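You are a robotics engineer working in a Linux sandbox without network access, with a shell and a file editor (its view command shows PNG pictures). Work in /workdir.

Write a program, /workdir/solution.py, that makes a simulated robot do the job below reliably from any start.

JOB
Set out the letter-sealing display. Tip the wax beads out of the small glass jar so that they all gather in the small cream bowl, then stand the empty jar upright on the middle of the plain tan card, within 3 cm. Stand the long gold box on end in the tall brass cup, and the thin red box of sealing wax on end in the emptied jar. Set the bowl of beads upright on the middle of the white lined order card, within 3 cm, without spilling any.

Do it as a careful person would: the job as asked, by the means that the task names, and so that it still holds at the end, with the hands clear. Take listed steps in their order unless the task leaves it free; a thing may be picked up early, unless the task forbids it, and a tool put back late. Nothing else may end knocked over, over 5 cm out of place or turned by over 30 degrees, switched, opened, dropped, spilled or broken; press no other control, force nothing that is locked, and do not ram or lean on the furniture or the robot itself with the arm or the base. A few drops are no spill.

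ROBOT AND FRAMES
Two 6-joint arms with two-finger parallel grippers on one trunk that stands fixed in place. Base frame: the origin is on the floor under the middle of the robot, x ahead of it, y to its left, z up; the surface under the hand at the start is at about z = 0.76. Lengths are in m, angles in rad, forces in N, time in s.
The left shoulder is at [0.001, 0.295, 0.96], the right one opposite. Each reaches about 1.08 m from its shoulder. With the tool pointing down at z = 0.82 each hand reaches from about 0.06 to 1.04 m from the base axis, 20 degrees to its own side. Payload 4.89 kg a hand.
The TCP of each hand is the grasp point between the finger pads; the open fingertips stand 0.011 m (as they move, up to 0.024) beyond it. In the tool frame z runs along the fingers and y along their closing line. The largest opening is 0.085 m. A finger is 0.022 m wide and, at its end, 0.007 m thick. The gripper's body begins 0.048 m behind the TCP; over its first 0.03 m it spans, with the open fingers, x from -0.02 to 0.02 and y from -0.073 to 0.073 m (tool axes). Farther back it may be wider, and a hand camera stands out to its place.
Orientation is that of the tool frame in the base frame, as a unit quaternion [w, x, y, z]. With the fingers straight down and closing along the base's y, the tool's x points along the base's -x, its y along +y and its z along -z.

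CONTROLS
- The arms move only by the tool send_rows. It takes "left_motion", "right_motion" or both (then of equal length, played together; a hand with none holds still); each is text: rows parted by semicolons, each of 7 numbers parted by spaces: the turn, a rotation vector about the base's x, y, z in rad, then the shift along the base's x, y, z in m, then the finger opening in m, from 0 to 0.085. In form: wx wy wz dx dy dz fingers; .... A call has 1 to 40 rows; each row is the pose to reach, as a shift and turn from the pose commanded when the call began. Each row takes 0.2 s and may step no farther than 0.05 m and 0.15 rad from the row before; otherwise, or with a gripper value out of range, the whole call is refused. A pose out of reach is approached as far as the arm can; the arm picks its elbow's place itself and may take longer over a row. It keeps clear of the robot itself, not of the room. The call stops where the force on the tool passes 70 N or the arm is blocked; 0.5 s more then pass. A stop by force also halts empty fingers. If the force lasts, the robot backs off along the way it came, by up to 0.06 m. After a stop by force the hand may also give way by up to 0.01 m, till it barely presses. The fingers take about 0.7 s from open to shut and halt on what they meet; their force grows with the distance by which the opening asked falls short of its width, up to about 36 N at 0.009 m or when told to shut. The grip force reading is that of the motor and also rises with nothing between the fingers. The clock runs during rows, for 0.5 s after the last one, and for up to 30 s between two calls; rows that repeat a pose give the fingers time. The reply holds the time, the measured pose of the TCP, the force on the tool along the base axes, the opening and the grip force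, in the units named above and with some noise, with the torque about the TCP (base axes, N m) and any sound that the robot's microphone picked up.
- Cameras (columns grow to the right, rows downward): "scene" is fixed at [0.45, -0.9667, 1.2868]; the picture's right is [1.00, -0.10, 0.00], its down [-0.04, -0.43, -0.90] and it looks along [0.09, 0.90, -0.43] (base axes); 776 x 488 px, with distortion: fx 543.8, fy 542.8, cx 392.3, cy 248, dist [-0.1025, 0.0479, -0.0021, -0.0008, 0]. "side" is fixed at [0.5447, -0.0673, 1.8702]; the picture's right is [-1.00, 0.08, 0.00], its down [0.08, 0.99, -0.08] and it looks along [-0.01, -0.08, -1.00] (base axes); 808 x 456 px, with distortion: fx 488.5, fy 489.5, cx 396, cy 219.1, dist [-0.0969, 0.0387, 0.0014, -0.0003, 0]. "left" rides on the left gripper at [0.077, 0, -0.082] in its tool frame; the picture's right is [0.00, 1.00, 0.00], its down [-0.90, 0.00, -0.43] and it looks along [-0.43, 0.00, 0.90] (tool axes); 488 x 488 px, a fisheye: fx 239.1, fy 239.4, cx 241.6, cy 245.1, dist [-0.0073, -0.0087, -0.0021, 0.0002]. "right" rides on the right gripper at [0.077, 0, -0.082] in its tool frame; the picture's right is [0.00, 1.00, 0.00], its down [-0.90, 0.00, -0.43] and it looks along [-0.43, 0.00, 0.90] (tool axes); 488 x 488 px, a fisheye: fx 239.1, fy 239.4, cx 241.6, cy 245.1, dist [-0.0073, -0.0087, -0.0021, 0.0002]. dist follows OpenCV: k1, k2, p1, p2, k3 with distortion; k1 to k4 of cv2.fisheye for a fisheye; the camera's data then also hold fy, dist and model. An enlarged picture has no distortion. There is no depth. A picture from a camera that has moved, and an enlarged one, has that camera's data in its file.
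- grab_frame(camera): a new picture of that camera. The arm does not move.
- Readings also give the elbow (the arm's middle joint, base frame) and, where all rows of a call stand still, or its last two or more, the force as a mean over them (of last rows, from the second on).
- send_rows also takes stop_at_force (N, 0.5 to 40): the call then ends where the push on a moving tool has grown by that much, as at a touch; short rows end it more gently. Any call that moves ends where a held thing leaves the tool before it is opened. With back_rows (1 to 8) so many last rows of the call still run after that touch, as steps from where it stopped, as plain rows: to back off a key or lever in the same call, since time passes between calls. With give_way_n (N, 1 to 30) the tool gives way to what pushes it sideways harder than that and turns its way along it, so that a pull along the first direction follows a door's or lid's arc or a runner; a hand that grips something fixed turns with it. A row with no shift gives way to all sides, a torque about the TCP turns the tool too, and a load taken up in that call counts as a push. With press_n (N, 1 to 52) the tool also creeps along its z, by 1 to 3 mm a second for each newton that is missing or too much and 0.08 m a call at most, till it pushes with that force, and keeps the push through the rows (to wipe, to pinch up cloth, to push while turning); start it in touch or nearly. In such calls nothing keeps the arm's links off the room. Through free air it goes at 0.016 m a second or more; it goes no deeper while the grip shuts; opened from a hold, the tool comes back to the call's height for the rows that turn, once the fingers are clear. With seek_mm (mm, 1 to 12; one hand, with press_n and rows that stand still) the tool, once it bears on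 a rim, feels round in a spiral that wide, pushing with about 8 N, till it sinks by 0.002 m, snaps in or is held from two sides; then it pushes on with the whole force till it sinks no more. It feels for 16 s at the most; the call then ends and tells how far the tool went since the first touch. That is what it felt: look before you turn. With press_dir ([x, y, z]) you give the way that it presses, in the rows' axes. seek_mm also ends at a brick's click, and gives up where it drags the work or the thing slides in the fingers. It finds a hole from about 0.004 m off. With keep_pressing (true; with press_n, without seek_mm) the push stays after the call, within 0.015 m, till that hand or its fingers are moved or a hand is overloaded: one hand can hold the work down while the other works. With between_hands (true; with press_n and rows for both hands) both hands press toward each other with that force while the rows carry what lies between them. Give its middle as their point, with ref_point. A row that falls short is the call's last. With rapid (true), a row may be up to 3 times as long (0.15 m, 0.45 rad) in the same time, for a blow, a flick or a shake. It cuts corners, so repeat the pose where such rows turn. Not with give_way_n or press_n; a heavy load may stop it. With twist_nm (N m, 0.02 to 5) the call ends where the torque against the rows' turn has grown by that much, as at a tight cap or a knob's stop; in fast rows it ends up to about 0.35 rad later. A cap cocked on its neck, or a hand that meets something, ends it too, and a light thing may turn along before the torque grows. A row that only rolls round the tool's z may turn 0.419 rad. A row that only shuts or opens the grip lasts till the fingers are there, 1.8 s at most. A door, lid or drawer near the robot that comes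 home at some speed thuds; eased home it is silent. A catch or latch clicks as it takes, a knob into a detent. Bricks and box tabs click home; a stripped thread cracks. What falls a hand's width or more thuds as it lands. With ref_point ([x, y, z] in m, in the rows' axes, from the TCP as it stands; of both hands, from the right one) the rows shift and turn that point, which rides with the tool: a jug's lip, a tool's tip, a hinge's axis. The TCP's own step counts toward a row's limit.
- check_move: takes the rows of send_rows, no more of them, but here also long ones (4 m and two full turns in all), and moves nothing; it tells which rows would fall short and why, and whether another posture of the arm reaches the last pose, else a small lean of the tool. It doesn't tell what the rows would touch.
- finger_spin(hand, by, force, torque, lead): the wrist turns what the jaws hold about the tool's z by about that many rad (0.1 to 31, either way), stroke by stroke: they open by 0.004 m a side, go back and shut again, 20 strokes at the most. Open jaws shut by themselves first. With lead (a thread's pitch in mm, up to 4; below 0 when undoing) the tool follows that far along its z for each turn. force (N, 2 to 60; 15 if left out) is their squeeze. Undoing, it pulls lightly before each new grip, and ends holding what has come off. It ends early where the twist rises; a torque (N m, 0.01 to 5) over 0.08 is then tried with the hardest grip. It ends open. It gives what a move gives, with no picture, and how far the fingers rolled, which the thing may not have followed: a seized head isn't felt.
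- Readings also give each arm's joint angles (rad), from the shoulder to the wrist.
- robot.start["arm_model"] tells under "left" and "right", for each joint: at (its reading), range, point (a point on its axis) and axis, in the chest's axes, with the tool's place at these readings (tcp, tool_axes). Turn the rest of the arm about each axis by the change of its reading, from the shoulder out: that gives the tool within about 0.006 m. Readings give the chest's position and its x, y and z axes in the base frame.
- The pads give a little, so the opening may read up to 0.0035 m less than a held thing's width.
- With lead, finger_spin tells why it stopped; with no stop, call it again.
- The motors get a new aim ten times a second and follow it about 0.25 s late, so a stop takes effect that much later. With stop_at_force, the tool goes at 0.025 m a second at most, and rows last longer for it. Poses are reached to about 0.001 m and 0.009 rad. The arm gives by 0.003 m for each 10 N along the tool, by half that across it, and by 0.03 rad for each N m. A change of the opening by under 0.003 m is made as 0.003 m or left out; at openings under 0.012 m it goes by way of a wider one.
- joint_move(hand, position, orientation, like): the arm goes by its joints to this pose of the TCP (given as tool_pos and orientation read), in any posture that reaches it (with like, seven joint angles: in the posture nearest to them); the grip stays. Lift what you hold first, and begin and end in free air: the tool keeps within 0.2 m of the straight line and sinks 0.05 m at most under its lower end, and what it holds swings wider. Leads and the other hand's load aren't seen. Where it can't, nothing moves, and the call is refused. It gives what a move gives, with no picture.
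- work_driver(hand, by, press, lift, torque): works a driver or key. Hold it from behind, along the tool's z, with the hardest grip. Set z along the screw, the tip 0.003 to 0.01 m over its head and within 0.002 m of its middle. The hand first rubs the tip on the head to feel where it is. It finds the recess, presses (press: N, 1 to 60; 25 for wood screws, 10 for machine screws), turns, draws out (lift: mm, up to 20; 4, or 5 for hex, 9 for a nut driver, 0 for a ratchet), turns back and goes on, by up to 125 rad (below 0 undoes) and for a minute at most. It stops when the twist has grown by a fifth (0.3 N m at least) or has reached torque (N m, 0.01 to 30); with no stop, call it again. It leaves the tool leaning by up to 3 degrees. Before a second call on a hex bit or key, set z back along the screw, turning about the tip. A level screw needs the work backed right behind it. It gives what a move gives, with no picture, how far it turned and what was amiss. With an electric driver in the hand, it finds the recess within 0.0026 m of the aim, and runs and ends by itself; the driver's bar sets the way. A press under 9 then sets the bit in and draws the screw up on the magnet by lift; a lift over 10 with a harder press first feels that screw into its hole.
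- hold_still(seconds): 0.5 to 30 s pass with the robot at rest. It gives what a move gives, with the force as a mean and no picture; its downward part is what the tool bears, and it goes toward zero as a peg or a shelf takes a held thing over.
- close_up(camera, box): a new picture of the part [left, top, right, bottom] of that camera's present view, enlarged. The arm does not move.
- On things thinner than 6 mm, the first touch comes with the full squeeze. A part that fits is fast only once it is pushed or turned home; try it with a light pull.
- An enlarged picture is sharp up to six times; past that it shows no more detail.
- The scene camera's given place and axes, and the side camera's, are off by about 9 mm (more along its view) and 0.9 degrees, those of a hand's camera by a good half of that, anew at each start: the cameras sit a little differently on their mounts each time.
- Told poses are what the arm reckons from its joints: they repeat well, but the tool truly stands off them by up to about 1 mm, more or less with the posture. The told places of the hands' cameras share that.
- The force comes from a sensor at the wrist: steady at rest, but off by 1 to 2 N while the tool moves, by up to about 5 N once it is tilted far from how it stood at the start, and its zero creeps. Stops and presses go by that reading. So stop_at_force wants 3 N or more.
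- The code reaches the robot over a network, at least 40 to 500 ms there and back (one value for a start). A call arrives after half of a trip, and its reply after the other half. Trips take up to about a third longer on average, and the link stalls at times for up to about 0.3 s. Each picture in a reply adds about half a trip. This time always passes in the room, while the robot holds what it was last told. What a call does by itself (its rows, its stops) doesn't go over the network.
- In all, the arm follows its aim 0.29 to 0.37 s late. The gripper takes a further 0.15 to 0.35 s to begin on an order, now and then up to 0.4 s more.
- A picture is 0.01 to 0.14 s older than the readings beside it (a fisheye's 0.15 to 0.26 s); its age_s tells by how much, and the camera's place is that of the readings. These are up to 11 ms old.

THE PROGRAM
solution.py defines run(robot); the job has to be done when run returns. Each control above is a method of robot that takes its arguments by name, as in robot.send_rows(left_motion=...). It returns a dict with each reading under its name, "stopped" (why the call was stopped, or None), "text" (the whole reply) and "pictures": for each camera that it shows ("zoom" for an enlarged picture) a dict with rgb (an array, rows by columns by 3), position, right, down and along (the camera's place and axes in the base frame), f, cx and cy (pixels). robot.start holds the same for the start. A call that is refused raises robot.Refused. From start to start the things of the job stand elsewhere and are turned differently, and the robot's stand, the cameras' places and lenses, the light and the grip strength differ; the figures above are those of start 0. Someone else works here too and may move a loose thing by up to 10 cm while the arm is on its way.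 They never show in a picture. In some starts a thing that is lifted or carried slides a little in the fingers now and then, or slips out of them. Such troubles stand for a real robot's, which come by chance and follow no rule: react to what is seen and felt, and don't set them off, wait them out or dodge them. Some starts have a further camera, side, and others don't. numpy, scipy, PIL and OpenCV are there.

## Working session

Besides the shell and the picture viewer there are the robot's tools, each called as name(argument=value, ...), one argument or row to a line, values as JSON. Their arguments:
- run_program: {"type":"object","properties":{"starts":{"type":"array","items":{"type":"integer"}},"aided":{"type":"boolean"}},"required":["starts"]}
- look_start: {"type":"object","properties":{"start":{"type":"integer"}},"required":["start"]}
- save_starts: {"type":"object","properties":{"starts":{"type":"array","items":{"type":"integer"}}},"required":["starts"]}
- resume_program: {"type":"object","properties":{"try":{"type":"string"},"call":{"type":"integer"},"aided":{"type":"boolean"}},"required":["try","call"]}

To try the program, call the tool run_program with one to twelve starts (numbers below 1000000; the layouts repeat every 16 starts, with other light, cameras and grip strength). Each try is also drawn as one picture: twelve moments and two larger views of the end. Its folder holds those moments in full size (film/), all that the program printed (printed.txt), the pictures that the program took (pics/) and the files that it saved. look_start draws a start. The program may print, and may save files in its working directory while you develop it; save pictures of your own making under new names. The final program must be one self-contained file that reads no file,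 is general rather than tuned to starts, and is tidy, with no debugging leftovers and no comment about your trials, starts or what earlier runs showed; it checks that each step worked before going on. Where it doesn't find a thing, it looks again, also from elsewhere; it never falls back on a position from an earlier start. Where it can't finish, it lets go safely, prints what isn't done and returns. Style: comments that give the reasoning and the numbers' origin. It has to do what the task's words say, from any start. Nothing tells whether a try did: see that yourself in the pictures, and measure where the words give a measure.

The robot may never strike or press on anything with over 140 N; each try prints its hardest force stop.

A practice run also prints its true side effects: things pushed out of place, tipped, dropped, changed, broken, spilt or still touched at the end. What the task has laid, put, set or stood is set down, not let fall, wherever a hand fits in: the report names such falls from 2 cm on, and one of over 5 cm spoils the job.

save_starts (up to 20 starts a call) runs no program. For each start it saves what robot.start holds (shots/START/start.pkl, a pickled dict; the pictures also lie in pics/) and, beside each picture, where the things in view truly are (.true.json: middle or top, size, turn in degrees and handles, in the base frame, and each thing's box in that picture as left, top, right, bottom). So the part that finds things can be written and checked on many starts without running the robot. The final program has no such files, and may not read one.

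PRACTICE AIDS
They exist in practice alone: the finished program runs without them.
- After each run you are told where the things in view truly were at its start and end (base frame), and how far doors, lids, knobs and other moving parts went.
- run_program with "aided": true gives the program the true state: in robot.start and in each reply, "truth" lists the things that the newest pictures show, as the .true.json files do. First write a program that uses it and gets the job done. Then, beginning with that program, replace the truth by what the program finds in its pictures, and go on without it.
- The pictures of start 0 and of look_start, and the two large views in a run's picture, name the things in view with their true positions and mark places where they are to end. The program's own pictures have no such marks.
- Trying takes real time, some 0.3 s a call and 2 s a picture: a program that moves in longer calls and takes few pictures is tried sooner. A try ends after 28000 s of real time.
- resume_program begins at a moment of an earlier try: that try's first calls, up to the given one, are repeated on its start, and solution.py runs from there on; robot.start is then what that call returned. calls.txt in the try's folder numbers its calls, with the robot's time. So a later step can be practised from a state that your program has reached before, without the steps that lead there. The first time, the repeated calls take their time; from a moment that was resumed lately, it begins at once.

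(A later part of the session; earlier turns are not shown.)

```bash
cd /workdir; cat dev/p0_head.py dev/p2_view.py
```

```text
from itertools import combinations, product

import numpy as np
import cv2
from scipy.optimize import least_squares
from scipy.spatial.transform import Rotation

TABLE = 0.76
UP = np.array([0.0, 0.0, 1.0])
OPEN = 0.085
rad = np.radians
norm = np.linalg.norm


class Trouble(Exception):
    """A step did not work out; the message says what was seen or felt."""


def turn(vector):
    return Rotation.from_rotvec(vector).as_matrix()


def turn_of(matrix):
    return Rotation.from_matrix(matrix).as_rotvec()


def cross(a, b):
    """For single vectors; many times quicker than numpy's."""
    return np.array([a[1] * b[2] - a[2] * b[1], a[2] * b[0] - a[0] * b[2], a[0] * b[1] - a[1] * b[0]])


def level(heading):
    return np.array([np.cos(heading), np.sin(heading), 0.0])


def wrap(angle):
    return (angle + np.pi) % (2 * np.pi) - np.pi


def leaning(heading, lean, camera_up):
    """Tool axes with a level closing line and fingers `lean` off plumb, toward `heading`."""
    z = np.sin(lean) * level(heading) - np.cos(lean) * UP
    y = level(heading + np.pi / 2) * (-1 if camera_up else 1)
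    return np.column_stack([cross(y, z), y, z])


# ---------------------------------------------------------------- the hand's shape

def tip_reach(opening):
    """How far the fingertips stand beyond the TCP: they swing on a 57.5 mm link (11 to 24 mm)."""
    return np.sqrt(0.0575 ** 2 - (opening / 2 - 0.0055) ** 2) - 0.033


def hand_balls(opening):
    """The gripper as balls (x, y, z, radius) in the tool frame, from its stated sizes and pictures."""
    tip, half = tip_reach(opening), opening / 2
    pad = [(x, 0.0035, s, 0.0035) for x in (-0.0075, 0, 0.0075) for s in np.arange(0.0035, 0.035, 0.007)]
    # From 6.5 mm above the tip a bracket, 7 mm thick, backs the pad; it ends in the pins of the linkage.
    bracket = [(x, 0.0105, s, 0.0035) for x in (-0.0035, 0.0035) for s in np.arange(0.01, 0.04, 0.007)]
    pins = [(x, y, s, 0.006) for x in (-0.008, 0, 0.008) for y, s in ((0.007, 0.045), (0.016, 0.048), (0.025, 0.051))]
    side = [(x, half + y, tip - s, radius) for x, y, s, radius in pad + bracket + pins]
    side += [(0, half / 2 + 0.038, -0.052, 0.015), (0, half / 2 + 0.012, -0.05, 0.018), (0, 0.048, -0.08, 0.021)]
    middle = [(0, 0, -0.082, 0.03), (0, 0, -0.118, 0.04), (0, 0, -0.155, 0.04), (0, 0, -0.195, 0.045),
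              (-0.04, 0, -0.103, 0.024), (0.08, 0, -0.102, 0.022)]
    return np.array(side + [(x, -y, z, r) for x, y, z, r in side] + middle)


def placed(balls, p, R):
    return np.column_stack([balls[:, :3] @ R.T + p, balls[:, 3]])


NO_BALLS = np.zeros((0, 4))


# ---------------------------------------------------------------- pictures

def camera_pose(picture):
    u, _, vt = np.linalg.svd(np.column_stack([picture["right"], picture["down"], picture["along"]]))
    return np.array(picture["position"], float), u @ vt


class View:
    """One picture of a hand's camera: a fisheye picture, or a close-up, which has no distortion."""

    def __init__(self, picture, camera_in_tool, mount, opening):
        self.rgb = picture["rgb"].astype(np.float32)
        self.told = camera_pose(picture)
        self.tool_axes = self.told[1] @ camera_in_tool[1].T
        self.tool_at = self.told[0] - self.tool_axes @ camera_in_tool[0]
        self.focal = np.array([picture["f"], picture.get("fy", picture["f"])])
        self.middle = np.array([picture["cx"], picture["cy"]])
        self.bend = picture.get("dist")
        self.hand = hand_balls(opening)[:-1]
        self.set_mount(mount)
        self.mask()

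    def set_mount(self, mount):
        """Correct the told pose by a turn and a shift in the camera's own axes."""
        self.R = self.told[1] @ turn(mount[:3])
        self.eye = self.told[0] + self.told[1] @ mount[3:]

    def mask(self, load=None):
        """Mark the pixels that show the room: not the lens's rim, the gripper or a load in it."""
        rows, columns = self.rgb.shape[:2]
        grid = np.dstack(np.meshgrid(np.arange(0.5, columns, 2), np.arange(0.5, rows, 2)))
        hiding = np.vstack([self.hand, load.balls(0.008, 0.003) if load else NO_BALLS])
        balls = placed(hiding, self.tool_at - self.eye, self.tool_axes)
        edge = np.sqrt(np.maximum(norm(balls[:, :3], axis=1) ** 2 - (balls[:, 3] + 0.002) ** 2, 0))
        free = np.all(self.own_ray(grid) @ (balls[:, :3] @ self.R).T < edge, axis=-1)
        if self.bend is not None:
            free &= norm(grid - [columns / 2, rows / 2], axis=-1) < 0.485 * columns
        self.free = cv2.resize(free.astype(np.float32), (columns, rows), interpolation=cv2.INTER_NEAREST)

    def stretch(self, angle):
        if self.bend is None:
            return np.tan(angle) / angle
        a2, k = angle * angle, self.bend
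        return 1 + a2 * (k[0] + a2 * (k[1] + a2 * (k[2] + a2 * k[3])))

    def pixel(self, points):
        q = (points - self.eye) @ self.R
        out = np.hypot(q[..., 0], q[..., 1]) + 1e-12
        angle = np.minimum(np.arctan2(out, q[..., 2]), 1.5)
        return q[..., :2] * (angle * self.stretch(angle) / out)[..., None] * self.focal + self.middle

    def own_ray(self, pixels):
        m = (np.asarray(pixels, float) - self.middle) / self.focal
        out = np.hypot(m[..., 0], m[..., 1]) + 1e-12
        angle = np.arctan(out)
        for _ in range(0 if self.bend is None else 6):
            angle = out / self.stretch(angle)
        return np.concatenate([m * (np.sin(angle) / out)[..., None], np.cos(angle)[..., None]], -1)

    def at_pixels(self, pixels, blur=0.0):
        """Colours at a 2-d array of pixel places, and whether each shows the room."""
        image = cv2.GaussianBlur(self.rgb, (0, 0), blur) if blur > 0.3 else self.rgb
        u, v = (np.ascontiguousarray(pixels[..., k], np.float32) for k in (0, 1))
        return cv2.remap(image, u, v, cv2.INTER_LINEAR), cv2.remap(self.free, u, v, cv2.INTER_LINEAR) > 0.99

    def colours(self, points):
        return self.at_pixels(self.pixel(points))

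    def plan(self, grid, z):
        """The picture redrawn from straight above, true to scale for whatever lies at height z."""
        coarse = np.dstack([grid.coarse, np.full(grid.coarse.shape[:2], z)])
        pixels = cv2.resize(self.pixel(coarse).astype(np.float32), grid.shape[::-1])
        rgb, free = self.at_pixels(pixels, 0.4 * grid.cell * self.focal[0] / max(self.eye[2] - z, 0.08))
        free[:3], free[-3:], free[:, :3], free[:, -3:] = False, False, False, False
        return rgb, free


class Grid:
    """Square cells on the table; rows run along x, columns along y."""

    def __init__(self, low, high, cell):
        self.cell = cell
        blocks = np.ceil((np.array(high) - low) / (4 * cell)).astype(int)
        self.shape = tuple(4 * blocks)
        lay = lambda n, size: np.dstack(np.meshgrid(*[low[k] + (np.arange(n[k]) + 0.5) * size for k in (0, 1)],
                                                    indexing="ij"))
        self.xy, self.coarse = lay(self.shape, cell), lay(blocks, 4 * cell)

    def distance(self, place):
        return np.hypot(self.xy[..., 0] - place[0], self.xy[..., 1] - place[1]).astype(np.float32)


def calibrate(views):
    """Find how a hand's camera really sits: rays to the same mark in two pictures have to meet."""
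    sift, marks, pairs = cv2.SIFT_create(contrastThreshold=0.015), [], []
    for view in views:
        room = cv2.erode(view.free, np.ones((21, 21))).astype(np.uint8)
        keys, looks = sift.detectAndCompute(view.rgb.mean(2).astype(np.uint8), room)
        if len(keys) < 10:
            raise Trouble("a hand's camera shows nothing to go by")
        # OpenCV's SIFT reports places a quarter pixel too far right and down.
        marks.append((view.own_ray(np.array([k.pt for k in keys]) - 0.25), np.sqrt(looks / looks.sum(1)[:, None])))
    for i, j in combinations(range(len(views)), 2):
        alike = marks[i][1] @ marks[j][1].T
        best = alike.argmax(1)
        gaps = 1 + np.partition(-alike, 1, axis=1)[:, :2]
        good = (alike.argmax(0)[best] == np.arange(len(best))) & (gaps[:, 0] < 0.72 * gaps[:, 1])
        pairs += [(i, j, *marks[i][0][k], *marks[j][0][best[k]]) for k in np.nonzero(good)[0]]
    pairs = np.array(pairs)
    first, second = pairs[:, :2].T.astype(int)

    def misses(mount):
        for view in views:
            view.set_mount(mount)
        axes, eyes = np.array([v.R for v in views]), np.array([v.eye for v in views])
        a = np.einsum("nij,nj->ni", axes[first], pairs[:, 2:5])
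        b = np.einsum("nij,nj->ni", axes[second], pairs[:, 5:8])
        base, n = eyes[second] - eyes[first], np.cross(a, b)
        size = norm(n, axis=1) + 1e-9
        along_a, along_b = ((np.cross(base, ray) * n).sum(1) / size ** 2 for ray in (b, a))
        return (base * n).sum(1) / size / np.hypot(along_a, along_b), eyes[first, 2] + along_a * a[:, 2]

    # A match is good to about half a pixel (0.002 rad); mounts are off by up to about 0.02 rad and 0.02 m.
    mount = np.zeros(6)
    for limit in (0.06, 0.015, 0.006, 0.004):
        miss, height = misses(mount)
        kept = (abs(miss) < limit) & (abs(height - TABLE - 0.1) < 0.15)
        if kept.sum() < 100:
            raise Trouble("too few marks to calibrate a hand's camera")
        mount = least_squares(lambda m: np.concatenate([misses(m)[0][kept] / 0.002, m / 0.03]), mount,
                              loss="soft_l1", f_scale=limit / 0.008, x_scale=0.01).x
    for view in views:
        view.set_mount(mount)
        view.mask()
    return mount


def outside(across, along):
    """Signed distance to a corner, from the signed distances to its two faces."""
    return np.hypot(np.maximum(across, 0), np.maximum(along, 0)) + np.minimum(np.maximum(across, along), 0)


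class Relief:
    """What stands on the table besides the job's things: each cell at the height where all views agree."""

    grid = Grid((0.16, -0.56), (1.12, 0.56), 0.0025)
    heights = np.arange(TABLE, TABLE + 0.18, 0.005)

    def __init__(self, views, things):
        self.layer, self.sure = self.sweep(views)
        self.leave_out(things)

    def leave_out(self, things):
        """Take these things out of the relief: they are known better by their outlines, and they move."""
        layer, sure = self.layer, self.sure
        points = np.dstack([self.grid.xy, self.heights[layer]])
        for thing in things:
            around, over = thing.beside(points), points[..., 2] - thing.top[2]
            if thing.kind.round:
                sure &= (around > 0.012) | ((around > 0) & (over > 0.02))
            elif thing.kind.height > 0.005:
                sure &= (around > 0.008) | ((around > -0.003) & (over > 0.008))
        # Chance matches are single cells, or specks of about a square centimetre thrice as high as all around them.
        shifts = list(product(range(-3, 4), repeat=2))
        sure = sure & (sum(np.roll(sure, s, (0, 1)) & (abs(np.roll(layer, s, (0, 1)) - layer) <= 1) for s in shifts) >= 7)
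        company = [cv2.boxFilter(np.float32(sure & (3 * layer > k)), -1, (25, 25), normalize=False)
                   for k in range(len(self.heights))]
        sure &= np.take_along_axis(np.array(company), layer[None], 0)[0] >= 24
        way_to = lambda cells: cv2.distanceTransform((~cells).astype(np.uint8), cv2.DIST_L2, 5).clip(0, 200)
        solid = [sure & (layer >= k) for k in range(len(self.heights))]
        # The matching window, which reaches two cells to each side, draws every outline that much too fat.
        self.flat = (np.dstack([way_to(cells) - way_to(~cells) for cells in solid]) + 1.8) * self.grid.cell

    def cells(self, places):
        index = np.rint((places - self.grid.xy[0, 0]) / self.grid.cell).astype(int)
        return tuple(np.clip(index[..., k], 0, self.grid.shape[k] - 1) for k in (0, 1))

    def sweep(self, views):
        """For each cell the index of its best height, and whether something is sure to be there."""
        grid, heights = self.grid, self.heights
        mean = lambda image: cv2.blur(image, (5, 5))
        near = [grid.distance(view.eye) < 0.33 for view in views]
        agree = []
        for z in heights:
            total, squares, count = (np.zeros(grid.shape, np.float32) for _ in range(3))
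            for view, close in zip(views, near):
                rgb, free = view.plan(grid, z)
                seen = close & (cv2.erode(free.astype(np.uint8), np.ones((7, 7))) > 0)
                grey = np.sqrt(0.5 * (rgb[..., 0] + rgb[..., 1]))
                detail = grey - mean(grey)
                detail *= seen / np.sqrt(np.abs(mean(detail * detail)) + 0.15 ** 2)
                total, squares, count = total + detail, squares + detail * detail, count + seen
            # Mean correlation over all pairs of views; few views agree by chance, so they count for less.
            agree.append((total * total - squares) / (count * (count - 1) + 10))
        scores = np.array([mean(layer) for layer in agree])
        layer, best = scores.argmax(0), scores.max(0)
        # Near the cameras the views overlap less and chance matches are more common.
        least = np.interp(heights[layer], (TABLE + 0.11, TABLE + 0.17), (0.23, 0.36))
        sure = (best > least) & (np.take_along_axis(np.array(agree), layer[None], 0)[0] > least) & (layer >= 2)
        # A ghost is made of edges that lie elsewhere: along its lines of sight there is a better match.
        points = np.column_stack([grid.xy[sure], heights[layer[sure]]])
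        votes, voters = 0, 0
        for view, close in zip(views, near):
            along = (heights - view.eye[2]) / (points[:, 2:] - view.eye[2])
            rows, columns = self.cells(view.eye[:2] + along[..., None] * (points[:, None, :2] - view.eye[:2]))
            rival = scores[np.arange(len(heights)), rows, columns].max(1)
            voter = close[sure] & view.colours(points[None])[1][0]
            votes, voters = votes + (voter & (rival < best[sure] + 0.03)), voters + voter
        sure[sure] = (votes >= 3) & (2 * votes > voters)
        return layer, sure

    def gap(self, points):
        return outside(self.flat[self.cells(points[..., :2])], points[..., 2:] - self.heights).min(-1)
```

```bash
cd /workdir; cat dev/p3_find.py
```

```text
# ---------------------------------------------------------------- finding things

class Kind:
    """What a thing looks like from above: the outline of its top, that top's height and its colour.

    size is (radius,) for a rim or (length, width) for a flat top. A thin rim shows as a bright line,
    any other outline as the edge of a bright or a dark patch. tint holds the least red level and the ranges
    of green/red and of blue/green, wide enough for the cameras' casts.
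    """

    def __init__(self, name, size, height, tint, edge="bright", inked=False):
        self.name, self.size, self.height, self.tint, self.inked = name, size, height, tint, inked
        self.thin, self.sign = edge == "line", -1 if edge == "dark" else 1
        self.round = len(size) == 1
        if self.round:
            self.normals = np.array([level(a) for a in np.linspace(0, 2 * np.pi, 96, endpoint=False)])
            self.outline = size[0] * self.normals
            self.sides = np.arange(96) // 24
        else:
            rows = []
            for side in range(4):
                out, along = level(side * np.pi / 2), level((side + 1) * np.pi / 2)
                half = size[1 - side % 2] / 2 - 0.002
                rows += [(*(out * size[side % 2] / 2 + along * s), *out, side)
                         for s in np.linspace(-half, half, int(8 + 2 * half / 0.005))]
            self.outline, self.normals, self.sides = np.split(np.array(rows), [3, 6], axis=1)
            self.sides = self.sides.ravel()
        # A vessel's colour is read near its rim, clear of what it may hold.
        shares = (0.78, 0.84, 0.9) if self.round else (0.15, 0.3, 0.45, 0.6, 0.72)
        self.inside = np.array([self.outline * share for share in shares])

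    def tinted(self, rgb):
        """0 to 1: how well each colour suits this thing."""
        least, green, blue = self.tint
        r, g, b = (rgb[..., k] + 1 for k in range(3))
        within = lambda x, span: np.clip(1 - np.maximum(span[0] - x, x - span[1]) / 0.07, 0, 1)
        return np.clip((r - 0.7 * least) / (0.3 * least), 0, 1) * within(g / r, green) * within(b / g, blue)


GOLD, RED = (110, (0.67, 0.88), (0.42, 0.63)), (70, (0.2, 0.5), (0.55, 1.05))
JAR = Kind("glass jar", (0.0305,), 0.085, (1, (0.0, 1.1), (0.6, 1.15)), edge="line")
# Through the mouth of the empty jar, its foot shows as a second ring.
EMPTY_JAR = Kind(JAR.name, JAR.size, JAR.height, JAR.tint, edge="line")
EMPTY_JAR.outline = np.vstack([JAR.outline, 0.0295 * JAR.normals - 0.083 * UP])
EMPTY_JAR.normals = np.vstack([JAR.normals, JAR.normals])
BOWL = Kind("cream bowl", (0.0555,), 0.049, (120, (0.76, 1.02), (0.68, 0.98)))
CUP = Kind("brass cup", (0.0426,), 0.099, (25, (0.42, 0.68), (0.0, 0.42)), edge="line")
TAN_CARD = Kind("tan card", (0.127, 0.076), 0.001, (150, (0.74, 1.0), (0.64, 0.87)))
ORDER_CARD = Kind("order card", (0.148, 0.105), 0.001, (170, (0.88, 1.1), (0.9, 1.08)), inked=True)
# A box may lie on either of its long faces.
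GOLD_BOX = [Kind("gold box", (0.1, 0.038), 0.031, GOLD), Kind("gold box", (0.1, 0.031), 0.038, GOLD)]
RED_BOX = [Kind("red box", (0.108, 0.014), 0.046, RED), Kind("red box", (0.108, 0.046), 0.014, RED)]
# What shows of a box that stands in its vessel.
ENDS = {"gold box": Kind("gold box", (0.038, 0.031), 0.104, (80, (0.6, 0.88), (0.38, 0.65))),
        "red box": Kind("red box", (0.046, 0.014), 0.112, (50, (0.3, 0.68), (0.55, 1.05)), edge="dark")}


class Thing:
    """A kind at a pose: `top` is the middle of its outline, `axes` are its length, width and up."""

    def __init__(self, kind, top, axes=np.eye(3)):
        self.kind, self.top, self.axes = kind, np.array(top, float), axes

    def world(self, points):
        return points @ self.axes.T + self.top

    def moved(self, shift, spin=np.zeros(3)):
        return Thing(self.kind, self.top + shift, turn(spin) @ self.axes)

    def carried(self, p, R):
        """From the tool frame to the base frame, with the tool at (p, R)."""
        return Thing(self.kind, R @ self.top + p, R @ self.axes)

    def in_hand(self, p, R):
        return self.carried(-R.T @ p, R.T)

    def apart(self, other):
        """The most that a point of the outline lies off the other one's, whichever way round."""
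        gaps = norm(self.world(self.kind.outline)[:, None] - other.world(other.kind.outline), axis=-1)
        ends = abs(self.axes[:, 0] @ other.axes[:, 1]) * self.kind.size[0] / 2
        coarse = gaps.min(1).max() - 0.003
        return max(norm(self.top - other.top), coarse, 0 if self.kind.round else ends)

    def tool_pose(self, load):
        """Where the tool has to be for its load to lie here."""
        R = self.axes @ load.axes.T
        return self.top - R @ load.top, R

    def balls(self, spacing, radius):
        """Balls on its outside, at most `spacing` apart."""
        kind = self.kind
        span = lambda size: np.linspace(-size / 2, size / 2, int(size / spacing) + 2)
        depths = span(kind.height) + kind.height / 2
        if kind.round:
            ring = kind.outline[::max(1, int(spacing * 15 / kind.size[0]))]
            # The bowl is close to a half ball, the other vessels are cylinders.
            shares = np.sqrt(1 - (depths / 0.056) ** 2) if kind is BOWL else np.ones(len(depths))
            points = np.vstack([ring * share - depth * UP for depth, share in zip(depths, shares)])
        else:
            points = np.stack(np.meshgrid(span(kind.size[0]), span(kind.size[1]), -depths), -1).reshape(-1, 3)
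        return np.column_stack([self.world(points), np.full(len(points), radius)])

    def beside(self, points):
        """How far points lie outside its outline, seen along its up axis."""
        own = abs((points - self.top) @ self.axes)
        if self.kind.round:
            return np.hypot(own[..., 0], own[..., 1]) - self.kind.size[0]
        return outside(own[..., 0] - self.kind.size[0] / 2, own[..., 1] - self.kind.size[1] / 2)

    def gap(self, points):
        half = self.kind.height / 2
        return outside(self.beside(points), abs((points - self.top) @ self.axes[:, 2] + half) - half)


def brightness(rgb):
    """Red and green tell all these things from the table; the root evens out bright and dim light."""
    return np.sqrt(0.6 * rgb[..., 0] + 0.4 * rgb[..., 1] + 4)


def edge_fields(kind, grey):
    """Unit-size edge directions, and the weights with which an outline of given normals reads them."""
    grey = cv2.GaussianBlur(grey, (0, 0), 0.8)
    slope = lambda image, axis: np.gradient(image, axis=axis)
    gx, gy = slope(grey, 0), slope(grey, 1)
    if kind.thin:
        fields = -np.dstack([slope(gx, 0), np.sqrt(2, dtype=np.float32) * slope(gx, 1), slope(gy, 1)])
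        return fields / np.sqrt((fields ** 2).sum(2, keepdims=True) + 0.1 ** 2)
    fields = -kind.sign * np.dstack([gx, gy])
    return fields / np.sqrt((fields ** 2).sum(2, keepdims=True) + 0.3 ** 2)


def candidates(kind, views, grid, count):
    """The places where a kind's outline and colour best match the views, all redrawn at its height."""
    z = TABLE + kind.height
    total, weight = 0, 0
    for view in views:
        rgb, free = view.plan(grid, z)
        # A view counts less the more it looks from the side, where a thing's flanks blur its outline.
        share = cv2.erode(free.astype(np.float32), np.ones((5, 5))) / (
            1 + (grid.distance(view.eye) / (0.7 * float(view.eye[2] - z))) ** 4)
        total = total + np.dstack([edge_fields(kind, brightness(rgb)), kind.tinted(rgb)]) * share[..., None]
        weight = weight + share
    layers = cv2.split((total / (weight + 0.03)[..., None]).astype(np.float32))
    reach = int(norm(kind.outline, axis=1).max() / grid.cell) + 2

    def summed(layer, points, values):
        kernel = np.zeros((2 * reach + 1,) * 2, np.float32)
        np.add.at(kernel, tuple(np.rint(points[:, :2] / grid.cell).astype(int).T + reach), values / len(points))
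        return cv2.filter2D(layer, -1, kernel, borderType=cv2.BORDER_CONSTANT)

    best, yaws = np.full(grid.shape, -9.0), np.zeros(grid.shape)
    for yaw in [0.0] if kind.round else rad(np.arange(0, 180, 4)):
        R = turn(yaw * UP)
        nx, ny = (kind.normals @ R.T).T[:2]
        reads = [nx * nx, np.sqrt(2) * nx * ny, ny * ny] if kind.thin else [nx, ny]
        score = sum(summed(layer, kind.outline @ R.T, read) for layer, read in zip(layers, reads))
        score += 0.4 * summed(layers[-1], kind.inside.reshape(-1, 3) @ R.T, 1.0)
        yaws[score > best], best = yaw, np.maximum(score, best)
    found = []
    for _ in range(count):
        cell = np.unravel_index(best.argmax(), grid.shape)
        found.append(Thing(kind, [*grid.xy[cell], z], turn(yaws[cell] * UP)))
        best[grid.distance(grid.xy[cell]) < 0.015] = -9
    return found


def edges(thing, view, reach):
    """Search across the outline for its edge: its pixels and normals, and where it is in view and clear."""
    kind, step = thing.kind, 0.00025
    points, normals = thing.world(kind.outline), kind.normals @ thing.axes.T
    width = max(norm(thing.top - view.eye) / view.focal[0], 0.0005)
    gap = int(round((max(1.5 * width, 0.002 if kind is CUP else 0.003) if kind.thin else 1.3 * width) / step))
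    count = int(reach / step)
    offsets = np.arange(-count - gap, count + gap + 1) * step
    rgb, free = view.colours(points[:, None] + offsets[:, None] * normals[:, None])
    rgb = cv2.GaussianBlur(np.dstack([brightness(rgb), np.sqrt(rgb + 4)]), (0, 0), sigmaX=0.5 * width / step, sigmaY=0.5)
    inner, here, outer = rgb[:, :-2 * gap], rgb[:, gap:-gap], rgb[:, 2 * gap:]
    if kind.thin:
        answer = (here - 0.5 * (inner + outer) - 0.25 * abs(inner - outer))[..., 0]
    else:
        # Against glare or white paper the step goes the other way, or is one of colour; it counts for half.
        answer = np.maximum(kind.sign * (inner - outer)[..., 0], 0.5 * abs(inner - outer).max(-1))
    offsets = offsets[gap:-gap]
    pick = (answer * (1 - 0.4 * (offsets / reach) ** 2)).argmax(1)
    peak = answer[np.arange(len(points)), pick]
    # The middle of the peak, to less than a step.
    near = np.clip(answer - 0.7 * peak[:, None], 1e-9, None) * (abs(offsets - offsets[pick, None]) < 0.0015)
    spots = points + ((near @ offsets) / near.sum(1))[:, None] * normals
    pixels = view.pixel(spots)
    tangent = view.pixel(spots + 0.001 * np.cross(thing.axes[:, 2], normals)) - pixels
    across = tangent[:, ::-1] * [1, -1] / norm(tangent, axis=1, keepdims=True)
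    seen = free.all(1)
    return pixels, across, seen, seen & (peak > (0.15 if kind.thin else 0.5))


# A freedom is a shift and a turn, of the size by which a fit may well be off at its start.
ON_TABLE = np.diag([0.004, 0.004, 0, 0, 0, 0.07])[[0, 1, 5]]
SURE, CERTAIN = 0.6, 0.87


def fit(thing, view, freedoms=ON_TABLE, reaches=(0.005, 0.0025, 0.002)):
    """Pull the outline onto the edges in a view; also tells which points are in view, and which on an edge."""
    kind, x = thing.kind, np.zeros(len(freedoms))
    metres = norm(thing.top - view.eye) / view.focal[0]
    at = lambda x: thing.moved(*np.split(x @ freedoms, 2))
    for reach in reaches:
        pixels, across, seen, sharp = edges(at(x), view, reach)
        misses = lambda x: ((view.pixel(at(x).world(kind.outline)) - pixels) * across).sum(1) * metres
        slopes = np.column_stack([misses(x + 0.1 * unit) - misses(x) for unit in np.eye(len(x))]) / 0.1
        for _ in range(5):
            # Edges share their errors with their neighbours, so each counts as good to only 2 mm.
            weights = sharp / (1 + (4 * misses(x) / reach) ** 2) / 0.002 ** 2
            x = x - np.linalg.solve(slopes.T * weights @ slopes + np.eye(len(x)), slopes.T * weights @ misses(x) + x)
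    # Bright things bloom by about a pixel; the bowl is hand-made and a millimetre out of round.
    return at(x), seen, sharp & (abs(misses(x)) < 0.0008 + 0.6 * metres + (0.001 if kind is BOWL else 0))


def rated(thing, view):
    """A candidate, fitted to a view and scored from 0 to 1.

    The score is the share of the outline that lies on an edge, with extra weight on its worst quarter,
    lowered where the colours in and around it are wrong.
    """
    kind = thing.kind
    thing, seen, hit = fit(thing, view)
    quarters = [kind.sides == k for k in range(4) if seen[kind.sides == k].sum() >= 4]
    shares = [hit[quarter].sum() / seen[quarter].sum() for quarter in quarters]
    inside, free = view.colours(thing.world(kind.inside))
    if len(shares) < 3 or free.sum() < 20:
        return 0.0, thing
    score = (0.6 * np.mean(shares) + 0.4 * min(shares)) * (0.7 + 0.1 * (len(shares) - 1))
    score *= min(1.0, 0.4 + seen.mean()) * (0.2 + 0.8 * min(1.0, kind.tinted(inside)[free].mean() / 0.6))
    if not kind.thin:
        # Where the same colour goes on beyond the outline, this is part of something larger.
        beyond = view.colours(thing.world(kind.outline + 0.005 * kind.normals)[None])[0][0]
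        alike = norm(beyond / np.median(inside[free], axis=0).clip(20) - 1, axis=1) < 0.35
        score *= 1 - 0.8 * max(0.0, (alike & seen).sum() / seen.sum() - 0.1)
    return score * (inked(thing, view) if kind.inked else 1.0), thing


def track(thing, view):
    """The thing, if a view bears out that it is still where it was; part of its outline is enough for that."""
    fitted, seen, hit = fit(thing, view)
    #DBG
    track.last = (seen.mean(), hit.sum() / max(seen.sum(), 1), fitted.apart(thing))
    #END
    if seen.mean() > 0.3 and hit.sum() > 0.7 * seen.sum() and fitted.apart(thing) < 0.007:
        return fitted
    return None


def inked(thing, view):
    """1 for a card with rules and writing on it, 0.3 for a blank one."""
    half = np.array(thing.kind.size) / 2 - 0.008
    x, y = np.meshgrid(*[np.arange(-h, h, 0.001) for h in half])
    rgb, free = view.colours(thing.world(np.dstack([x, y, 0 * x])))
    grey = cv2.GaussianBlur(rgb.mean(2), (0, 0), 1.0)
    paper = cv2.morphologyEx(grey, cv2.MORPH_CLOSE, np.ones((11, 11)))
    marks = (grey < 0.95 * paper) & (cv2.erode(free.astype(np.uint8), np.ones((15, 15))) > 0)
    return 0.3 + 0.7 * min(1.0, marks.mean() / 0.01)


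def beads(vessel, view):
    """The share of a vessel's floor that red beads cover; one bead is about 2 % of the jar's."""
    x, y = np.meshgrid(*[np.arange(-0.026, 0.0265, 0.001)] * 2)
    rgb, free = view.colours(np.dstack([x, y, 0 * x]) + [*vessel.top[:2], TABLE + 0.008])
    return np.mean((rgb[..., 1] < 0.55 * rgb[..., 0])[free & (np.hypot(x, y) < 0.026)].tolist() or 0)


def find(kinds, views, near=None, within=0.15):
    """(score, thing) of the best match, on the whole table or near a place."""
    grid = Grid((0.12, -0.62), (1.16, 0.56), 0.002) if near is None else \
        Grid(near[:2] - within - 0.08, near[:2] + within + 0.08, 0.002)
    found = []
    for kind in kinds:
        for thing in candidates(kind, views, grid, 4):
            found.append((0.0, thing))
            if near is None or norm(thing.top[:2] - near[:2]) < within:
                showing = [v for v in views if v.colours(thing.world(kind.outline)[None])[1].mean() > 0.4]
                showing.sort(key=lambda v: norm(v.eye[:2] - thing.top[:2]))
                found += [rated(thing, view) for view in showing[:3]]
    #DBG
    find.all = sorted(found, key=lambda match: -match[0])
    #END
    return max(found, key=lambda match: match[0])


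# ---------------------------------------------------------------- how a load lies in the fingers

def stripe(box, view, panel):
    """Measure a held box's upper face in a view: on the red box, the panel inside the gold border.

    The view is redrawn on the plane of `box`, in which the face, about `panel` wide, need no longer lie.
    Returns the places along that plane where the face comes out of the fingers and where it ends, and
    its widths there; None if no such stripe shows.
    """
    length, width = box.kind.size
    cell, half = width / 140, 105
    along, across = np.arange(-length / 2, length / 2 + 0.025, 0.0004), np.arange(-half, half + 1) * cell
    x, y = np.meshgrid(along, across, indexing="ij")
    rgb, free = view.colours(box.world(np.dstack([x, y, 0 * x])))
    first = np.nonzero(~free[:, 25:-25].all(1) & (along < 0.02))[0].max(initial=0) + 1
    along, rows = along[first:], np.arange(len(along) - first)
    gap = max(2, int(round(1.2 * norm(box.top - view.eye) / view.focal[0] / cell)))
    root = cv2.GaussianBlur(np.sqrt(rgb[first:] + 4), (0, 0), sigmaX=gap / 3, sigmaY=1)
    step = norm(np.roll(root, gap, 1) - np.roll(root, -gap, 1), axis=-1)
    # Sheen changes the colour smoothly, so the face's sides are the first sharp steps out from its middle.
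    sides = np.array([step[:, half::-1], step[:, half:]])
    crossed = np.maximum.accumulate(np.pad(sides, ((0, 0), (0, 0), (2 * gap + 1, 0))), axis=2)[..., :half + 1]
    edge = sides / (sides + 1.5) / (1 + (crossed / 2.5) ** 2)
    # Try all pairs of straight sides: the face may be from a third farther off to a fifth nearer.
    ends = np.array(list(product(*[np.arange(least, 1.25, 0.012) for least in (0.68, 0.5)])))
    scale = ends[:, :1] + (ends[:, 1:] - ends[:, :1]) * rows / rows[-1]
    signs, foot, best = np.array([-1, 1])[:, None, None], (view.eye - box.top) @ box.axes[:, 1], -np.inf
    for offset in np.linspace(-0.002, 0.002, 11):
        tried = np.rint((scale * panel / 2 + signs * (offset + foot * (1 - scale))) / cell).astype(int).clip(0, half)
        left, right = edge[0, rows, tried[0]], edge[1, rows, tried[1]]
        runs = np.cumsum(left + right + np.minimum(left, right) - 0.7, axis=1)
        if runs.max() > best:
            k = runs.max(1).argmax()
            best, run, columns = runs.max(), runs[k], tried[:, k]
    # It ends where the sides end and the colour down the middle jumps; a border makes two jumps in 2 mm.
    middle = np.median(root[:, half - 25:half + 26], axis=1)
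    jump = np.pad(norm(middle[4:] - middle[:-4], axis=1), 2)
    last = np.argmax(run + 30 * jump ** 2 / (jump ** 2 + 1))
    if last < 30 or run[last] < 0.1 * last:
        return None
    last += np.argmax(jump[last - 9:last + 3] > 0.4 * jump[last]) - 9
    last += np.argmax(np.diff(jump[last:], append=0) < 0)
    # The sides to less than a cell, and the straight lines through them.
    window = (columns[..., None] + np.arange(-gap - 1, gap + 2)).clip(0, half)[:, :last - 5]
    peaks = np.take_along_axis(sides[:, :last - 5], window, 2)
    near = np.clip(peaks - 0.6 * peaks.max(2, keepdims=True), 1e-9, None)
    places = (near * window).sum(2) / near.sum(2)
    trust = np.take_along_axis(edge[:, :last - 5], np.rint(places[..., None]).astype(int), 2)[..., 0]
    miss, widths = places - columns[:, :last - 5], 0
    for side in (0, 1):
        for _ in range(4):
            line = np.polyfit(rows[:last - 5], places[side], 1, w=trust[side] / (1 + (miss[side] / 1.5) ** 2) + 1e-6)
            miss[side] = places[side] - np.polyval(line, rows[:last - 5])
        widths = widths + cell * np.polyval(line, [0, last])
    #DBG
    stripe.last = (rgb[first:], last, run[last] / last, [(-places[0] * cell, trust[0]), (places[1] * cell, trust[1])], across)
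    #END
    return along[[0, last]], widths


def from_stripe(box, view, places, widths, panel):
    """Where a box lies that shows as this stripe: each end is as much farther off as it looks too narrow."""
    near, far = (view.eye + (box.world(np.array([place, 0, 0])) - view.eye) * panel / width
                 for place, width in zip(places, widths))
    side = box.axes[:, 1]
    length = far - near - ((far - near) @ side) * side
    length /= norm(length)
    top = far - (box.kind.size[0] - box.kind.size[1] + panel) / 2 * length
    return Thing(box.kind, top - ((top - box.top) @ side) * side, np.column_stack([length, side, cross(length, side)]))


def settled(jar, view, empty):
    """The held jar as a view shows it. It can only have slid, most likely down, and turned between the pads."""
    x, y, z = view.tool_axes.T
    freedoms = np.array([(*0.004 * x, 0, 0, 0), (*0.004 * z, 0, 0, 0), (0, 0, 0, *0.04 * y)])
    rings, arm, fits = Thing(EMPTY_JAR if empty else JAR, jar.top, jar.axes), jar.top - view.tool_at, []
    # The rim alone hardly tells a turn; but a full jar hangs plumb by its weight.
    for drop, angle in product((0, 0.007, 0.014, 0.021), np.linspace(-0.48, 0.48, 13) if empty else [0]):
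        fitted, seen, hit = fit(rings.moved(turn(angle * y) @ arm - arm - drop * UP, angle * y), view, freedoms)
        # Of fits that are about as good, the one with the least change wins.
        change = norm(fitted.top - jar.top) + 0.1 * norm(fitted.axes[:, 2] - jar.axes[:, 2])
        fits.append((hit.sum() - 500 * change, hit.sum() > max(30, 0.6 * seen.sum()), fitted))
    _, sure, fitted = max(fits, key=lambda found: found[0])
    return Thing(JAR, fitted.top, fitted.axes) if sure else jar
```

```bash
cd /workdir; cat dev/p1_arm.py dev/dbg.py build.py ds.py lv.py lv2.py ed.py; ls; ls runs | tail -20
```

```text
# ---------------------------------------------------------------- one arm

class Arm:
    """Kinematics, motion and camera of one arm. The left arm is the mirror image of the right one."""

    def __init__(self, robot, side):
        self.robot, self.side = robot, side
        self.mirror = np.array([1.0, 1.0 if side == "right" else -1.0, 1.0])
        model = robot.start["arm_model"][side]
        point, axis = np.array(model["point"]), np.array(model["axis"])
        across = lambda v: norm(v - (v @ axis[1]) * axis[1])
        self.base = (point[0] + robot.start["chest position"]) * self.mirror
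        self.upper, self.fore = across(point[3] - point[1]), across(point[4] - point[3])
        self.offset = abs((point[5] - point[0]) @ axis[1])
        self.wrist = abs((point[6] - point[5]) @ axis[5])
        self.hand = abs((model["tcp"] - point[5]) @ axis[6])
        self.limits = np.delete(np.array(model["range"]), 2, 0)
        self.reply = robot.start
        self.p, self.R = self.measured()
        self.opening = min(OPEN, self.width)
        eye, axes = camera_pose(robot.start["pictures"][side])
        self.camera, self.mount = (self.R.T @ (eye - self.p), self.R.T @ axes), np.zeros(6)
        self.pixels = min(robot.start["pictures"][side]["rgb"].shape[:2])
        self.grip = self.load = None  # how the fingers hold what, the latter as a Thing in the tool frame
        self.trail = []  # the poses passed since the last one in free air

    def read(self, name):
        return np.array(self.reply[f"{self.side}_{name}"])

    @property
    def width(self):
        return float(self.read("width"))

    @property
    def pose(self):
        return self.p, self.R

    def holding(self):
        """Empty fingers go on to the opening asked: 10 mm under the load's width, or shut."""
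        return self.load is not None and self.width > max(self.grip.width - 0.005, 0.002)

    def measured(self):
        return self.read("tool_pos"), Rotation.from_quat(np.roll(self.read("orientation"), -1)).as_matrix()

    def solve(self, p, R):
        """Joint angles (elbow up, wrist as at the start) and the links as balls; None out of reach."""
        x, z = R[:, 0] * self.mirror, R[:, 2] * self.mirror
        w = p * self.mirror - self.hand * z - self.base
        out = np.hypot(w[0], w[1])
        if out < self.offset + 0.02:
            return None
        pan = np.arctan2(w[1], w[0]) - np.arcsin(self.offset / out)
        u, n = level(pan), level(pan + np.pi / 2)
        e = cross(z, n)
        e /= norm(e) + 1e-12
        v = w - self.wrist * e
        bend = ((v @ u) ** 2 + v[2] ** 2 - self.upper ** 2 - self.fore ** 2) / (2 * self.upper * self.fore)
        if abs(bend) > 1:
            return None
        elbow = np.arccos(bend)
        lift = np.arctan2(v @ u, v[2]) - np.arctan2(self.fore * np.sin(elbow), self.upper + self.fore * bend)
        q = np.array([pan, lift, elbow, lift + elbow - np.arctan2(-e[2], e @ u),
                      np.arccos(min(max(z @ n, -1), 1)), np.arctan2(x @ cross(e, z), -x @ e)])
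        joints = np.array([UP, self.offset * n, self.upper * (np.sin(lift) * u + np.cos(lift) * UP), v, w])
        return q, np.column_stack([(LINKS[:, :5] @ joints + self.base) * self.mirror, LINKS[:, 5]])

    def axes_at(self, q):
        """The tool's axes at these joint angles."""
        u, n = level(q[0]), level(q[0] + np.pi / 2)
        pitch = q[1] + q[2] - q[3]
        e = np.cos(pitch) * u - np.sin(pitch) * UP
        z = np.sin(q[4]) * cross(n, e) + np.cos(q[4]) * n
        x = (np.sin(q[5]) * cross(e, z) - np.cos(q[5]) * e) * self.mirror
        z = z * self.mirror
        return np.column_stack([x, cross(z, x), z])

    def slack(self, q):
        """Least angle left before a joint's limit, a stretched elbow or a flat wrist, over rows of angles."""
        return min(np.min(q - self.limits[:, 0]), np.min(self.limits[:, 1] - q), np.min(q[:, 2]) - 0.2,
                   np.pi / 2 - np.max(abs(q[:, 4] - np.pi / 2)) - 0.25)

    def play(self, poses, **options):
        """Send poses as rows; returns why the robot stopped, or None."""
        for first in range(0, len(poses), 40):
            part = poses[first:first + 40]
            rows = [[*turn_of(R @ self.R.T), *(p - self.p), self.opening] for p, R in part]
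            text = ";".join(" ".join(f"{v:.5f}" for v in row) for row in rows)
            try:
                self.reply = self.robot.send_rows(**{self.side + "_motion": text}, **options)
            except self.robot.Refused as refusal:
                return str(refusal)
            p, R = self.measured()
            off = [norm(p - q) / 0.006 + norm(turn_of(R @ S.T)) / 0.04 for q, S in part]
            self.trail.append(self.pose)
            if self.reply["stopped"] or off[-1] > 1.5:
                self.trail += part[:int(np.argmin(off))]
                self.p, self.R = p, R
                return self.reply["stopped"] or "it fell short"
            self.trail += part[:-1]
            self.p, self.R = part[-1]
        return None

    def follow(self, path, speed=0.2, spin=0.6, **options):
        """Follow a fine list of poses at up to `speed` m/s and `spin` rad/s, easing in and out."""
        path = [self.pose] + list(path)
        legs = [max(norm(b[0] - a[0]) / speed, norm(turn_of(b[1] @ a[1].T)) / spin, 1e-6)
                for a, b in zip(path, path[1:])]
        clock = np.concatenate([[0], np.cumsum(legs)])
        count = int(np.ceil(clock[-1] / 0.2)) + (2 if clock[-1] > 0.3 else 0)
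        index = np.arange(count)
        pace = np.minimum(np.minimum(index + 1, count - index), 3).astype(float)
        poses = []
        for t in np.cumsum(pace) / pace.sum() * clock[-1]:
            k = min(np.searchsorted(clock, t) - 1, len(legs) - 1)
            (p0, R0), (p1, R1), s = path[k], path[k + 1], (t - clock[k]) / legs[k]
            poses.append((p0 + s * (p1 - p0), turn(s * turn_of(R1 @ R0.T)) @ R0))
        return self.play(poses, **options)

    def go(self, path, **options):
        """Follow a path on which nothing should be met."""
        stopped = self.follow(path, **options)
        if stopped:
            raise Trouble(f"the {self.side} arm stopped: {stopped}")

    def back_out(self):
        """Return to free air the way the hand came."""
        way_back, self.trail = self.trail[::-1], []
        if way_back:
            self.follow(way_back, speed=0.05, spin=0.3)
        self.trail = []

    def fingers(self, opening):
        self.opening = float(np.clip(opening, 0, OPEN))
        self.play([self.pose] * 2)
        return self.width

    def look(self):
        """A picture at rest: the arm lags by 0.4 s and a fisheye picture by up to 0.3 s more."""
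        self.reply = self.robot.hold_still(seconds=0.5)
        picture = self.robot.grab_frame(camera=self.side)["pictures"][self.side]
        return View(picture, self.camera, self.mount, min(self.width, OPEN))

    def close_up(self, pixels):
        """An enlarged picture of the part of the last view that holds these pixels."""
        box = np.concatenate([pixels.min(0) - 4, pixels.max(0) + 4]).clip(0, self.pixels)
        picture = self.robot.close_up(camera=self.side, box=[int(edge) for edge in box])["pictures"]["zoom"]
        return View(picture, self.camera, self.mount, min(self.width, OPEN))


# The links as balls. A row weighs five vectors (up, the shoulder's side offset, the elbow, and the two
# wrist joints) and ends with a radius: the stand and upper arm (7 rows), the forearm (4), the wrist (3).
LINKS = np.array([(-0.1, 0, 0, 0, 0, 0.075), (0, 0, 0, 0, 0, 0.075)]
                 + [(0, 1, s, 0, 0, 0.068) for s in np.linspace(0, 1, 5)]
                 + [(0, -s, 1 - s, s, 0, 0.05) for s in (0, 0.25, 0.5, 0.75)]
                 + [(0, -1, 0, 1, 0, 0.062), (0, 0, 0, 1, 0, 0.062), (0, 0, 0, 0, 1, 0.062)])


# DEV ONLY
import pickle, time
np.set_printoptions(precision=4, suppress=True, linewidth=170)
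TRUE = {'jar':'wax bead jar','bowl':'small bowl','cup':'brass cup','tan card':'kraft card','order card':'order card','gold box':'gold sticker box','red box':'sealing wax box'}
KNAME = {'glass jar':'jar','cream bowl':'bowl','brass cup':'cup'}
LOG, TRUTH, STATE = [], {}, {'n': 0, 't': 0}
def middle(t):
    return t.top - t.axes[:, 2] * (t.kind.height - 0.004 if t.kind is CUP else t.kind.height / 2)
def off(t):
    T = TRUTH.get(TRUE[KNAME.get(t.kind.name, t.kind.name)])
    if not T: return ''
    return ' err[%.1f %.1f %.1f] tilt %s' % (*(1000 * (middle(t) - T.get('centre', T.get('top')))), T.get('tilt'))
def ser(t):
    if t is None: return None
    return (t.kind.name, t.kind.size, t.kind.height, t.top, t.axes, 0)
def say(*a):
    open('log.txt', 'a').write('#%d t%.0f ' % (STATE['n'], STATE['t']) + ' '.join(str(x) for x in a) + '\n')
def note(what, *a, score=None, **kw):
    if what in ('found', 'spot', 'held', 'low', 'seek', 'mishap', 'zoom', 'end'):
        name, t = a[:2]
        extra = '' if score is None else ' s%.2f' % score
        if what == 'held':
            extra += '/%.0f d%.1f turn %.1f' % (np.degrees(np.arccos(t.axes[2, 2].clip(-1, 1))), 1000 * norm(middle(t) - middle(a[3])), np.degrees(norm(turn_of(t.axes @ a[3].axes.T))))
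        if what == 'zoom': say('zoom', extra, 'panel %.2f' % (1000 * (kw['panel'] or 0)))
        else: say(what, name or t.kind.name, ('NONE' if t is None else '%s' % middle(t) + off(t)) + extra)
        if len(a) > 2:
            v = a[2]
            LOG.append(dict(what=what, name=name, n=STATE['n'], thing=ser(t), prior=ser(a[3]) if len(a) > 3 else None, truth=dict(TRUTH), score=score, **kw,
                            view={k: (x.astype(np.uint8) if k in ('rgb', 'free') else x) for k, x in v.__dict__.items()}))
    elif what == 'grasp':
        name, cost, arm, grip, thing = a
        if arm is None: return say('grasp', name, 'INF')
        p, R = grip.poses(thing)[-1]
        say('grasp', name, 'cost %.2f' % cost, arm.side, 'head %.0f lean %.0f open %.3f' % (np.degrees(np.arctan2(thing.axes[1, 0], thing.axes[0, 0])), np.degrees(np.arccos(-R[2, 2])), grip.opening), p)
    else:
        say(what, *[('%.4f' % x if isinstance(x, float) else x) for x in a])
class Spy:
    def __init__(self, robot): self.r = robot; self.start = robot.start; self.Refused = robot.Refused
    def __getattr__(self, k):
        def call(**kw):
            out = getattr(self.r, k)(**kw)
            STATE['n'] += 1; STATE['t'] = out.get('time', STATE['t'])
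            for t in out.get('truth', []): TRUTH[t['name']] = t
            if out.get('stopped'): say('STOP', k, out['stopped'][:75])
            for line in out.get('text', '').splitlines():
                if 'sound' in line.lower() or 'heard' in line.lower(): say('SOUND', line)
            return out
        return call
_run = run
def run(robot):
    try: _run(Spy(robot))
    finally:
        say('end'); pickle.dump(LOG, open('log.pkl', 'wb'))
import re,sys
s=''.join(open(f'dev/{f}.py').read() for f in ['p0_head','p2_view','p3_find','p1_arm','p4_plan','p5_job'])
if 'final' in sys.argv: s=re.sub(r' *#DBG\n.*?#END\n','',s,flags=re.S)
else: s+=open('dev/dbg.py').read()
open('solution.py','w').write(s); compile(s,'solution.py','exec'); print(s.count('\n'),'lines')
import pickle,glob,os,time,sys
for f in ['p0_head','p2_view','p3_find','p1_arm','p4_plan','p5_job','dbg']: exec(compile(open(f'dev/{f}.py').read(),f,'exec'))
from mont import mont
def say(*a): pass
FS=sorted(glob.glob('runs/00[45]*/survey.pkl'))
def cam_in_tool(st,side):
    c,R=camera_pose(st['pictures'][side]); T=Rotation.from_quat(np.roll(st[side+'_orientation'],-1)).as_matrix()
    return T.T@(c-st[side+'_tool_pos']),T.T@R
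def get(f):
    d=pickle.load(open(f,'rb')); vs=[]; c=f.replace('survey.pkl','mounts.pkl')
    ms=pickle.load(open(c,'rb')) if os.path.exists(c) else {}
    for side in('right','left'):
        v=[View(p,cam_in_tool(d['start'],side),ms.get(side,np.zeros(6)),OPEN) for p in d[side]]
        if side not in ms: ms[side]=calibrate(v)
        vs+=v
    pickle.dump(ms,open(c,'wb'))
    return vs,d['truth']
ALLK=[JAR,BOWL,CUP,TAN_CARD,ORDER_CARD]+GOLD_BOX+RED_BOX
def unser(t):
    if t is None: return None
    k=[k for k in ALLK if k.name==t[0] and k.size==t[1]] or [k for k in ALLK if k.name==t[0]]
    return Thing(k[0],t[3],t[4])
class Fake:
    def __init__(s,start): s.start=start
def job_of(f):
    c=f.replace('survey.pkl','job2.pkl'); d=pickle.load(open(f,'rb')); j=Job(Fake(d['start'])); j.poured=False
    if not os.path.exists(c):
        vs=get(f)[0]; th={n:find(k,vs)[1] for n,k in KINDS.items()}; r=Relief.__new__(Relief)
        pickle.dump(({n:ser(t) for n,t in th.items()},r.sweep(vs)),open(c,'wb'))
    th,(layer,sure)=pickle.load(open(c,'rb')); j.relief=Relief.__new__(Relief); j.relief.layer,j.relief.sure=layer,sure
    j.things={n:unser(t) for n,t in th.items()}; j.relief.leave_out(j.things.values())
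    return j
def view_of(e):
    v=View.__new__(View); v.__dict__.update(e['view']); v.rgb=v.rgb.astype(np.float32); v.free=v.free.astype(np.float32); return v
from ds import *
def draw(e,size=400,mask=True):
    v=view_of(e); im=v.rgb[...,::-1].copy()
    if mask: im*=(.65+.35*v.free[...,None])
    k=size/488; im=cv2.resize(im.astype(np.uint8),(size,size),interpolation=cv2.INTER_CUBIC)
    for key,col in(('prior',(255,0,255)),('thing',(0,255,0))):
        t=unser(e[key])
        if t is not None:
            for u in v.pixel(t.world(t.kind.outline)): 
                u=((u+.5)*k-.5); 
                if 0<=u[0]<size-1 and 0<=u[1]<size-1: im[int(u[1]+.5),int(u[0]+.5)]=col
    return im
def load(r): return pickle.load(open(glob.glob(f'runs/*{r}/log.pkl')[-1],'rb'))
if __name__=='__main__':
    L=load(sys.argv[1]); sel=eval(sys.argv[2]) if len(sys.argv)>2 else None; size=int(sys.argv[3]) if len(sys.argv)>3 else 350
    seen=set(); E=[]
    for e in L:
        if (sel is None or e['n'] in sel) and (e['n'] not in seen or sel is not None and len(sel)<7): E.append(e); seen.add(e['n'])
    cv2.imwrite('v/a.png',mont([draw(e,size) for e in E],1760//size,['%d %s'%(e['n'],e['what']) for e in E]))
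from lv import *
# python lv2.py size run:n[:what],... 
size=int(sys.argv[1]); ims=[]; labs=[]; C={}
for a in sys.argv[2:]:
    r,ns,*w=a.split(':'); L=C.setdefault(r,None) or load(r); C[r]=L
    for n in map(int,ns.split(',')):
        e=[e for e in L if e['n']==n and (not w or e['what']==w[0])][0]; ims.append(draw(e,size)); labs.append('%s %d %s'%(r[-7:],n,e['what']))
cv2.imwrite('v/a.png',mont(ims,min(len(ims),1760//size),labs))
def sub(f,a,b):
    f='dev/'+f+'.py'; s=open(f).read(); assert s.count(a)==1,(f,a,s.count(a)); open(f,'w').write(s.replace(a,b))
bak
build.py
cal_test.py
camlib.py
dev
dev_v1
ds.py
ed.py
lv.py
lv2.py
m1.py
m2.py
m3.py
mont.py
pics
runs
shots
solution.py
start0
t1.py
t10.py
t11.py
t12.py
t13.py
t14.py
t15.py
t16.py
t17.py
t18.py
t19.py
t2.py
t20.py
t21.py
t22.py
t23.py
t3.py
t4.py
t5.py
t6.py
t7.py
t8.py
t9.py
truth.py
v
010_start6
011_start0
011_start10
011_start2
011_start4
011_start5
011_start6
011_start7
011_start9
012_start6
013_start0
013_start13
013_start6
013_start8
014_start11
014_start12
014_start14
014_start15
014_start5
014_start9
```

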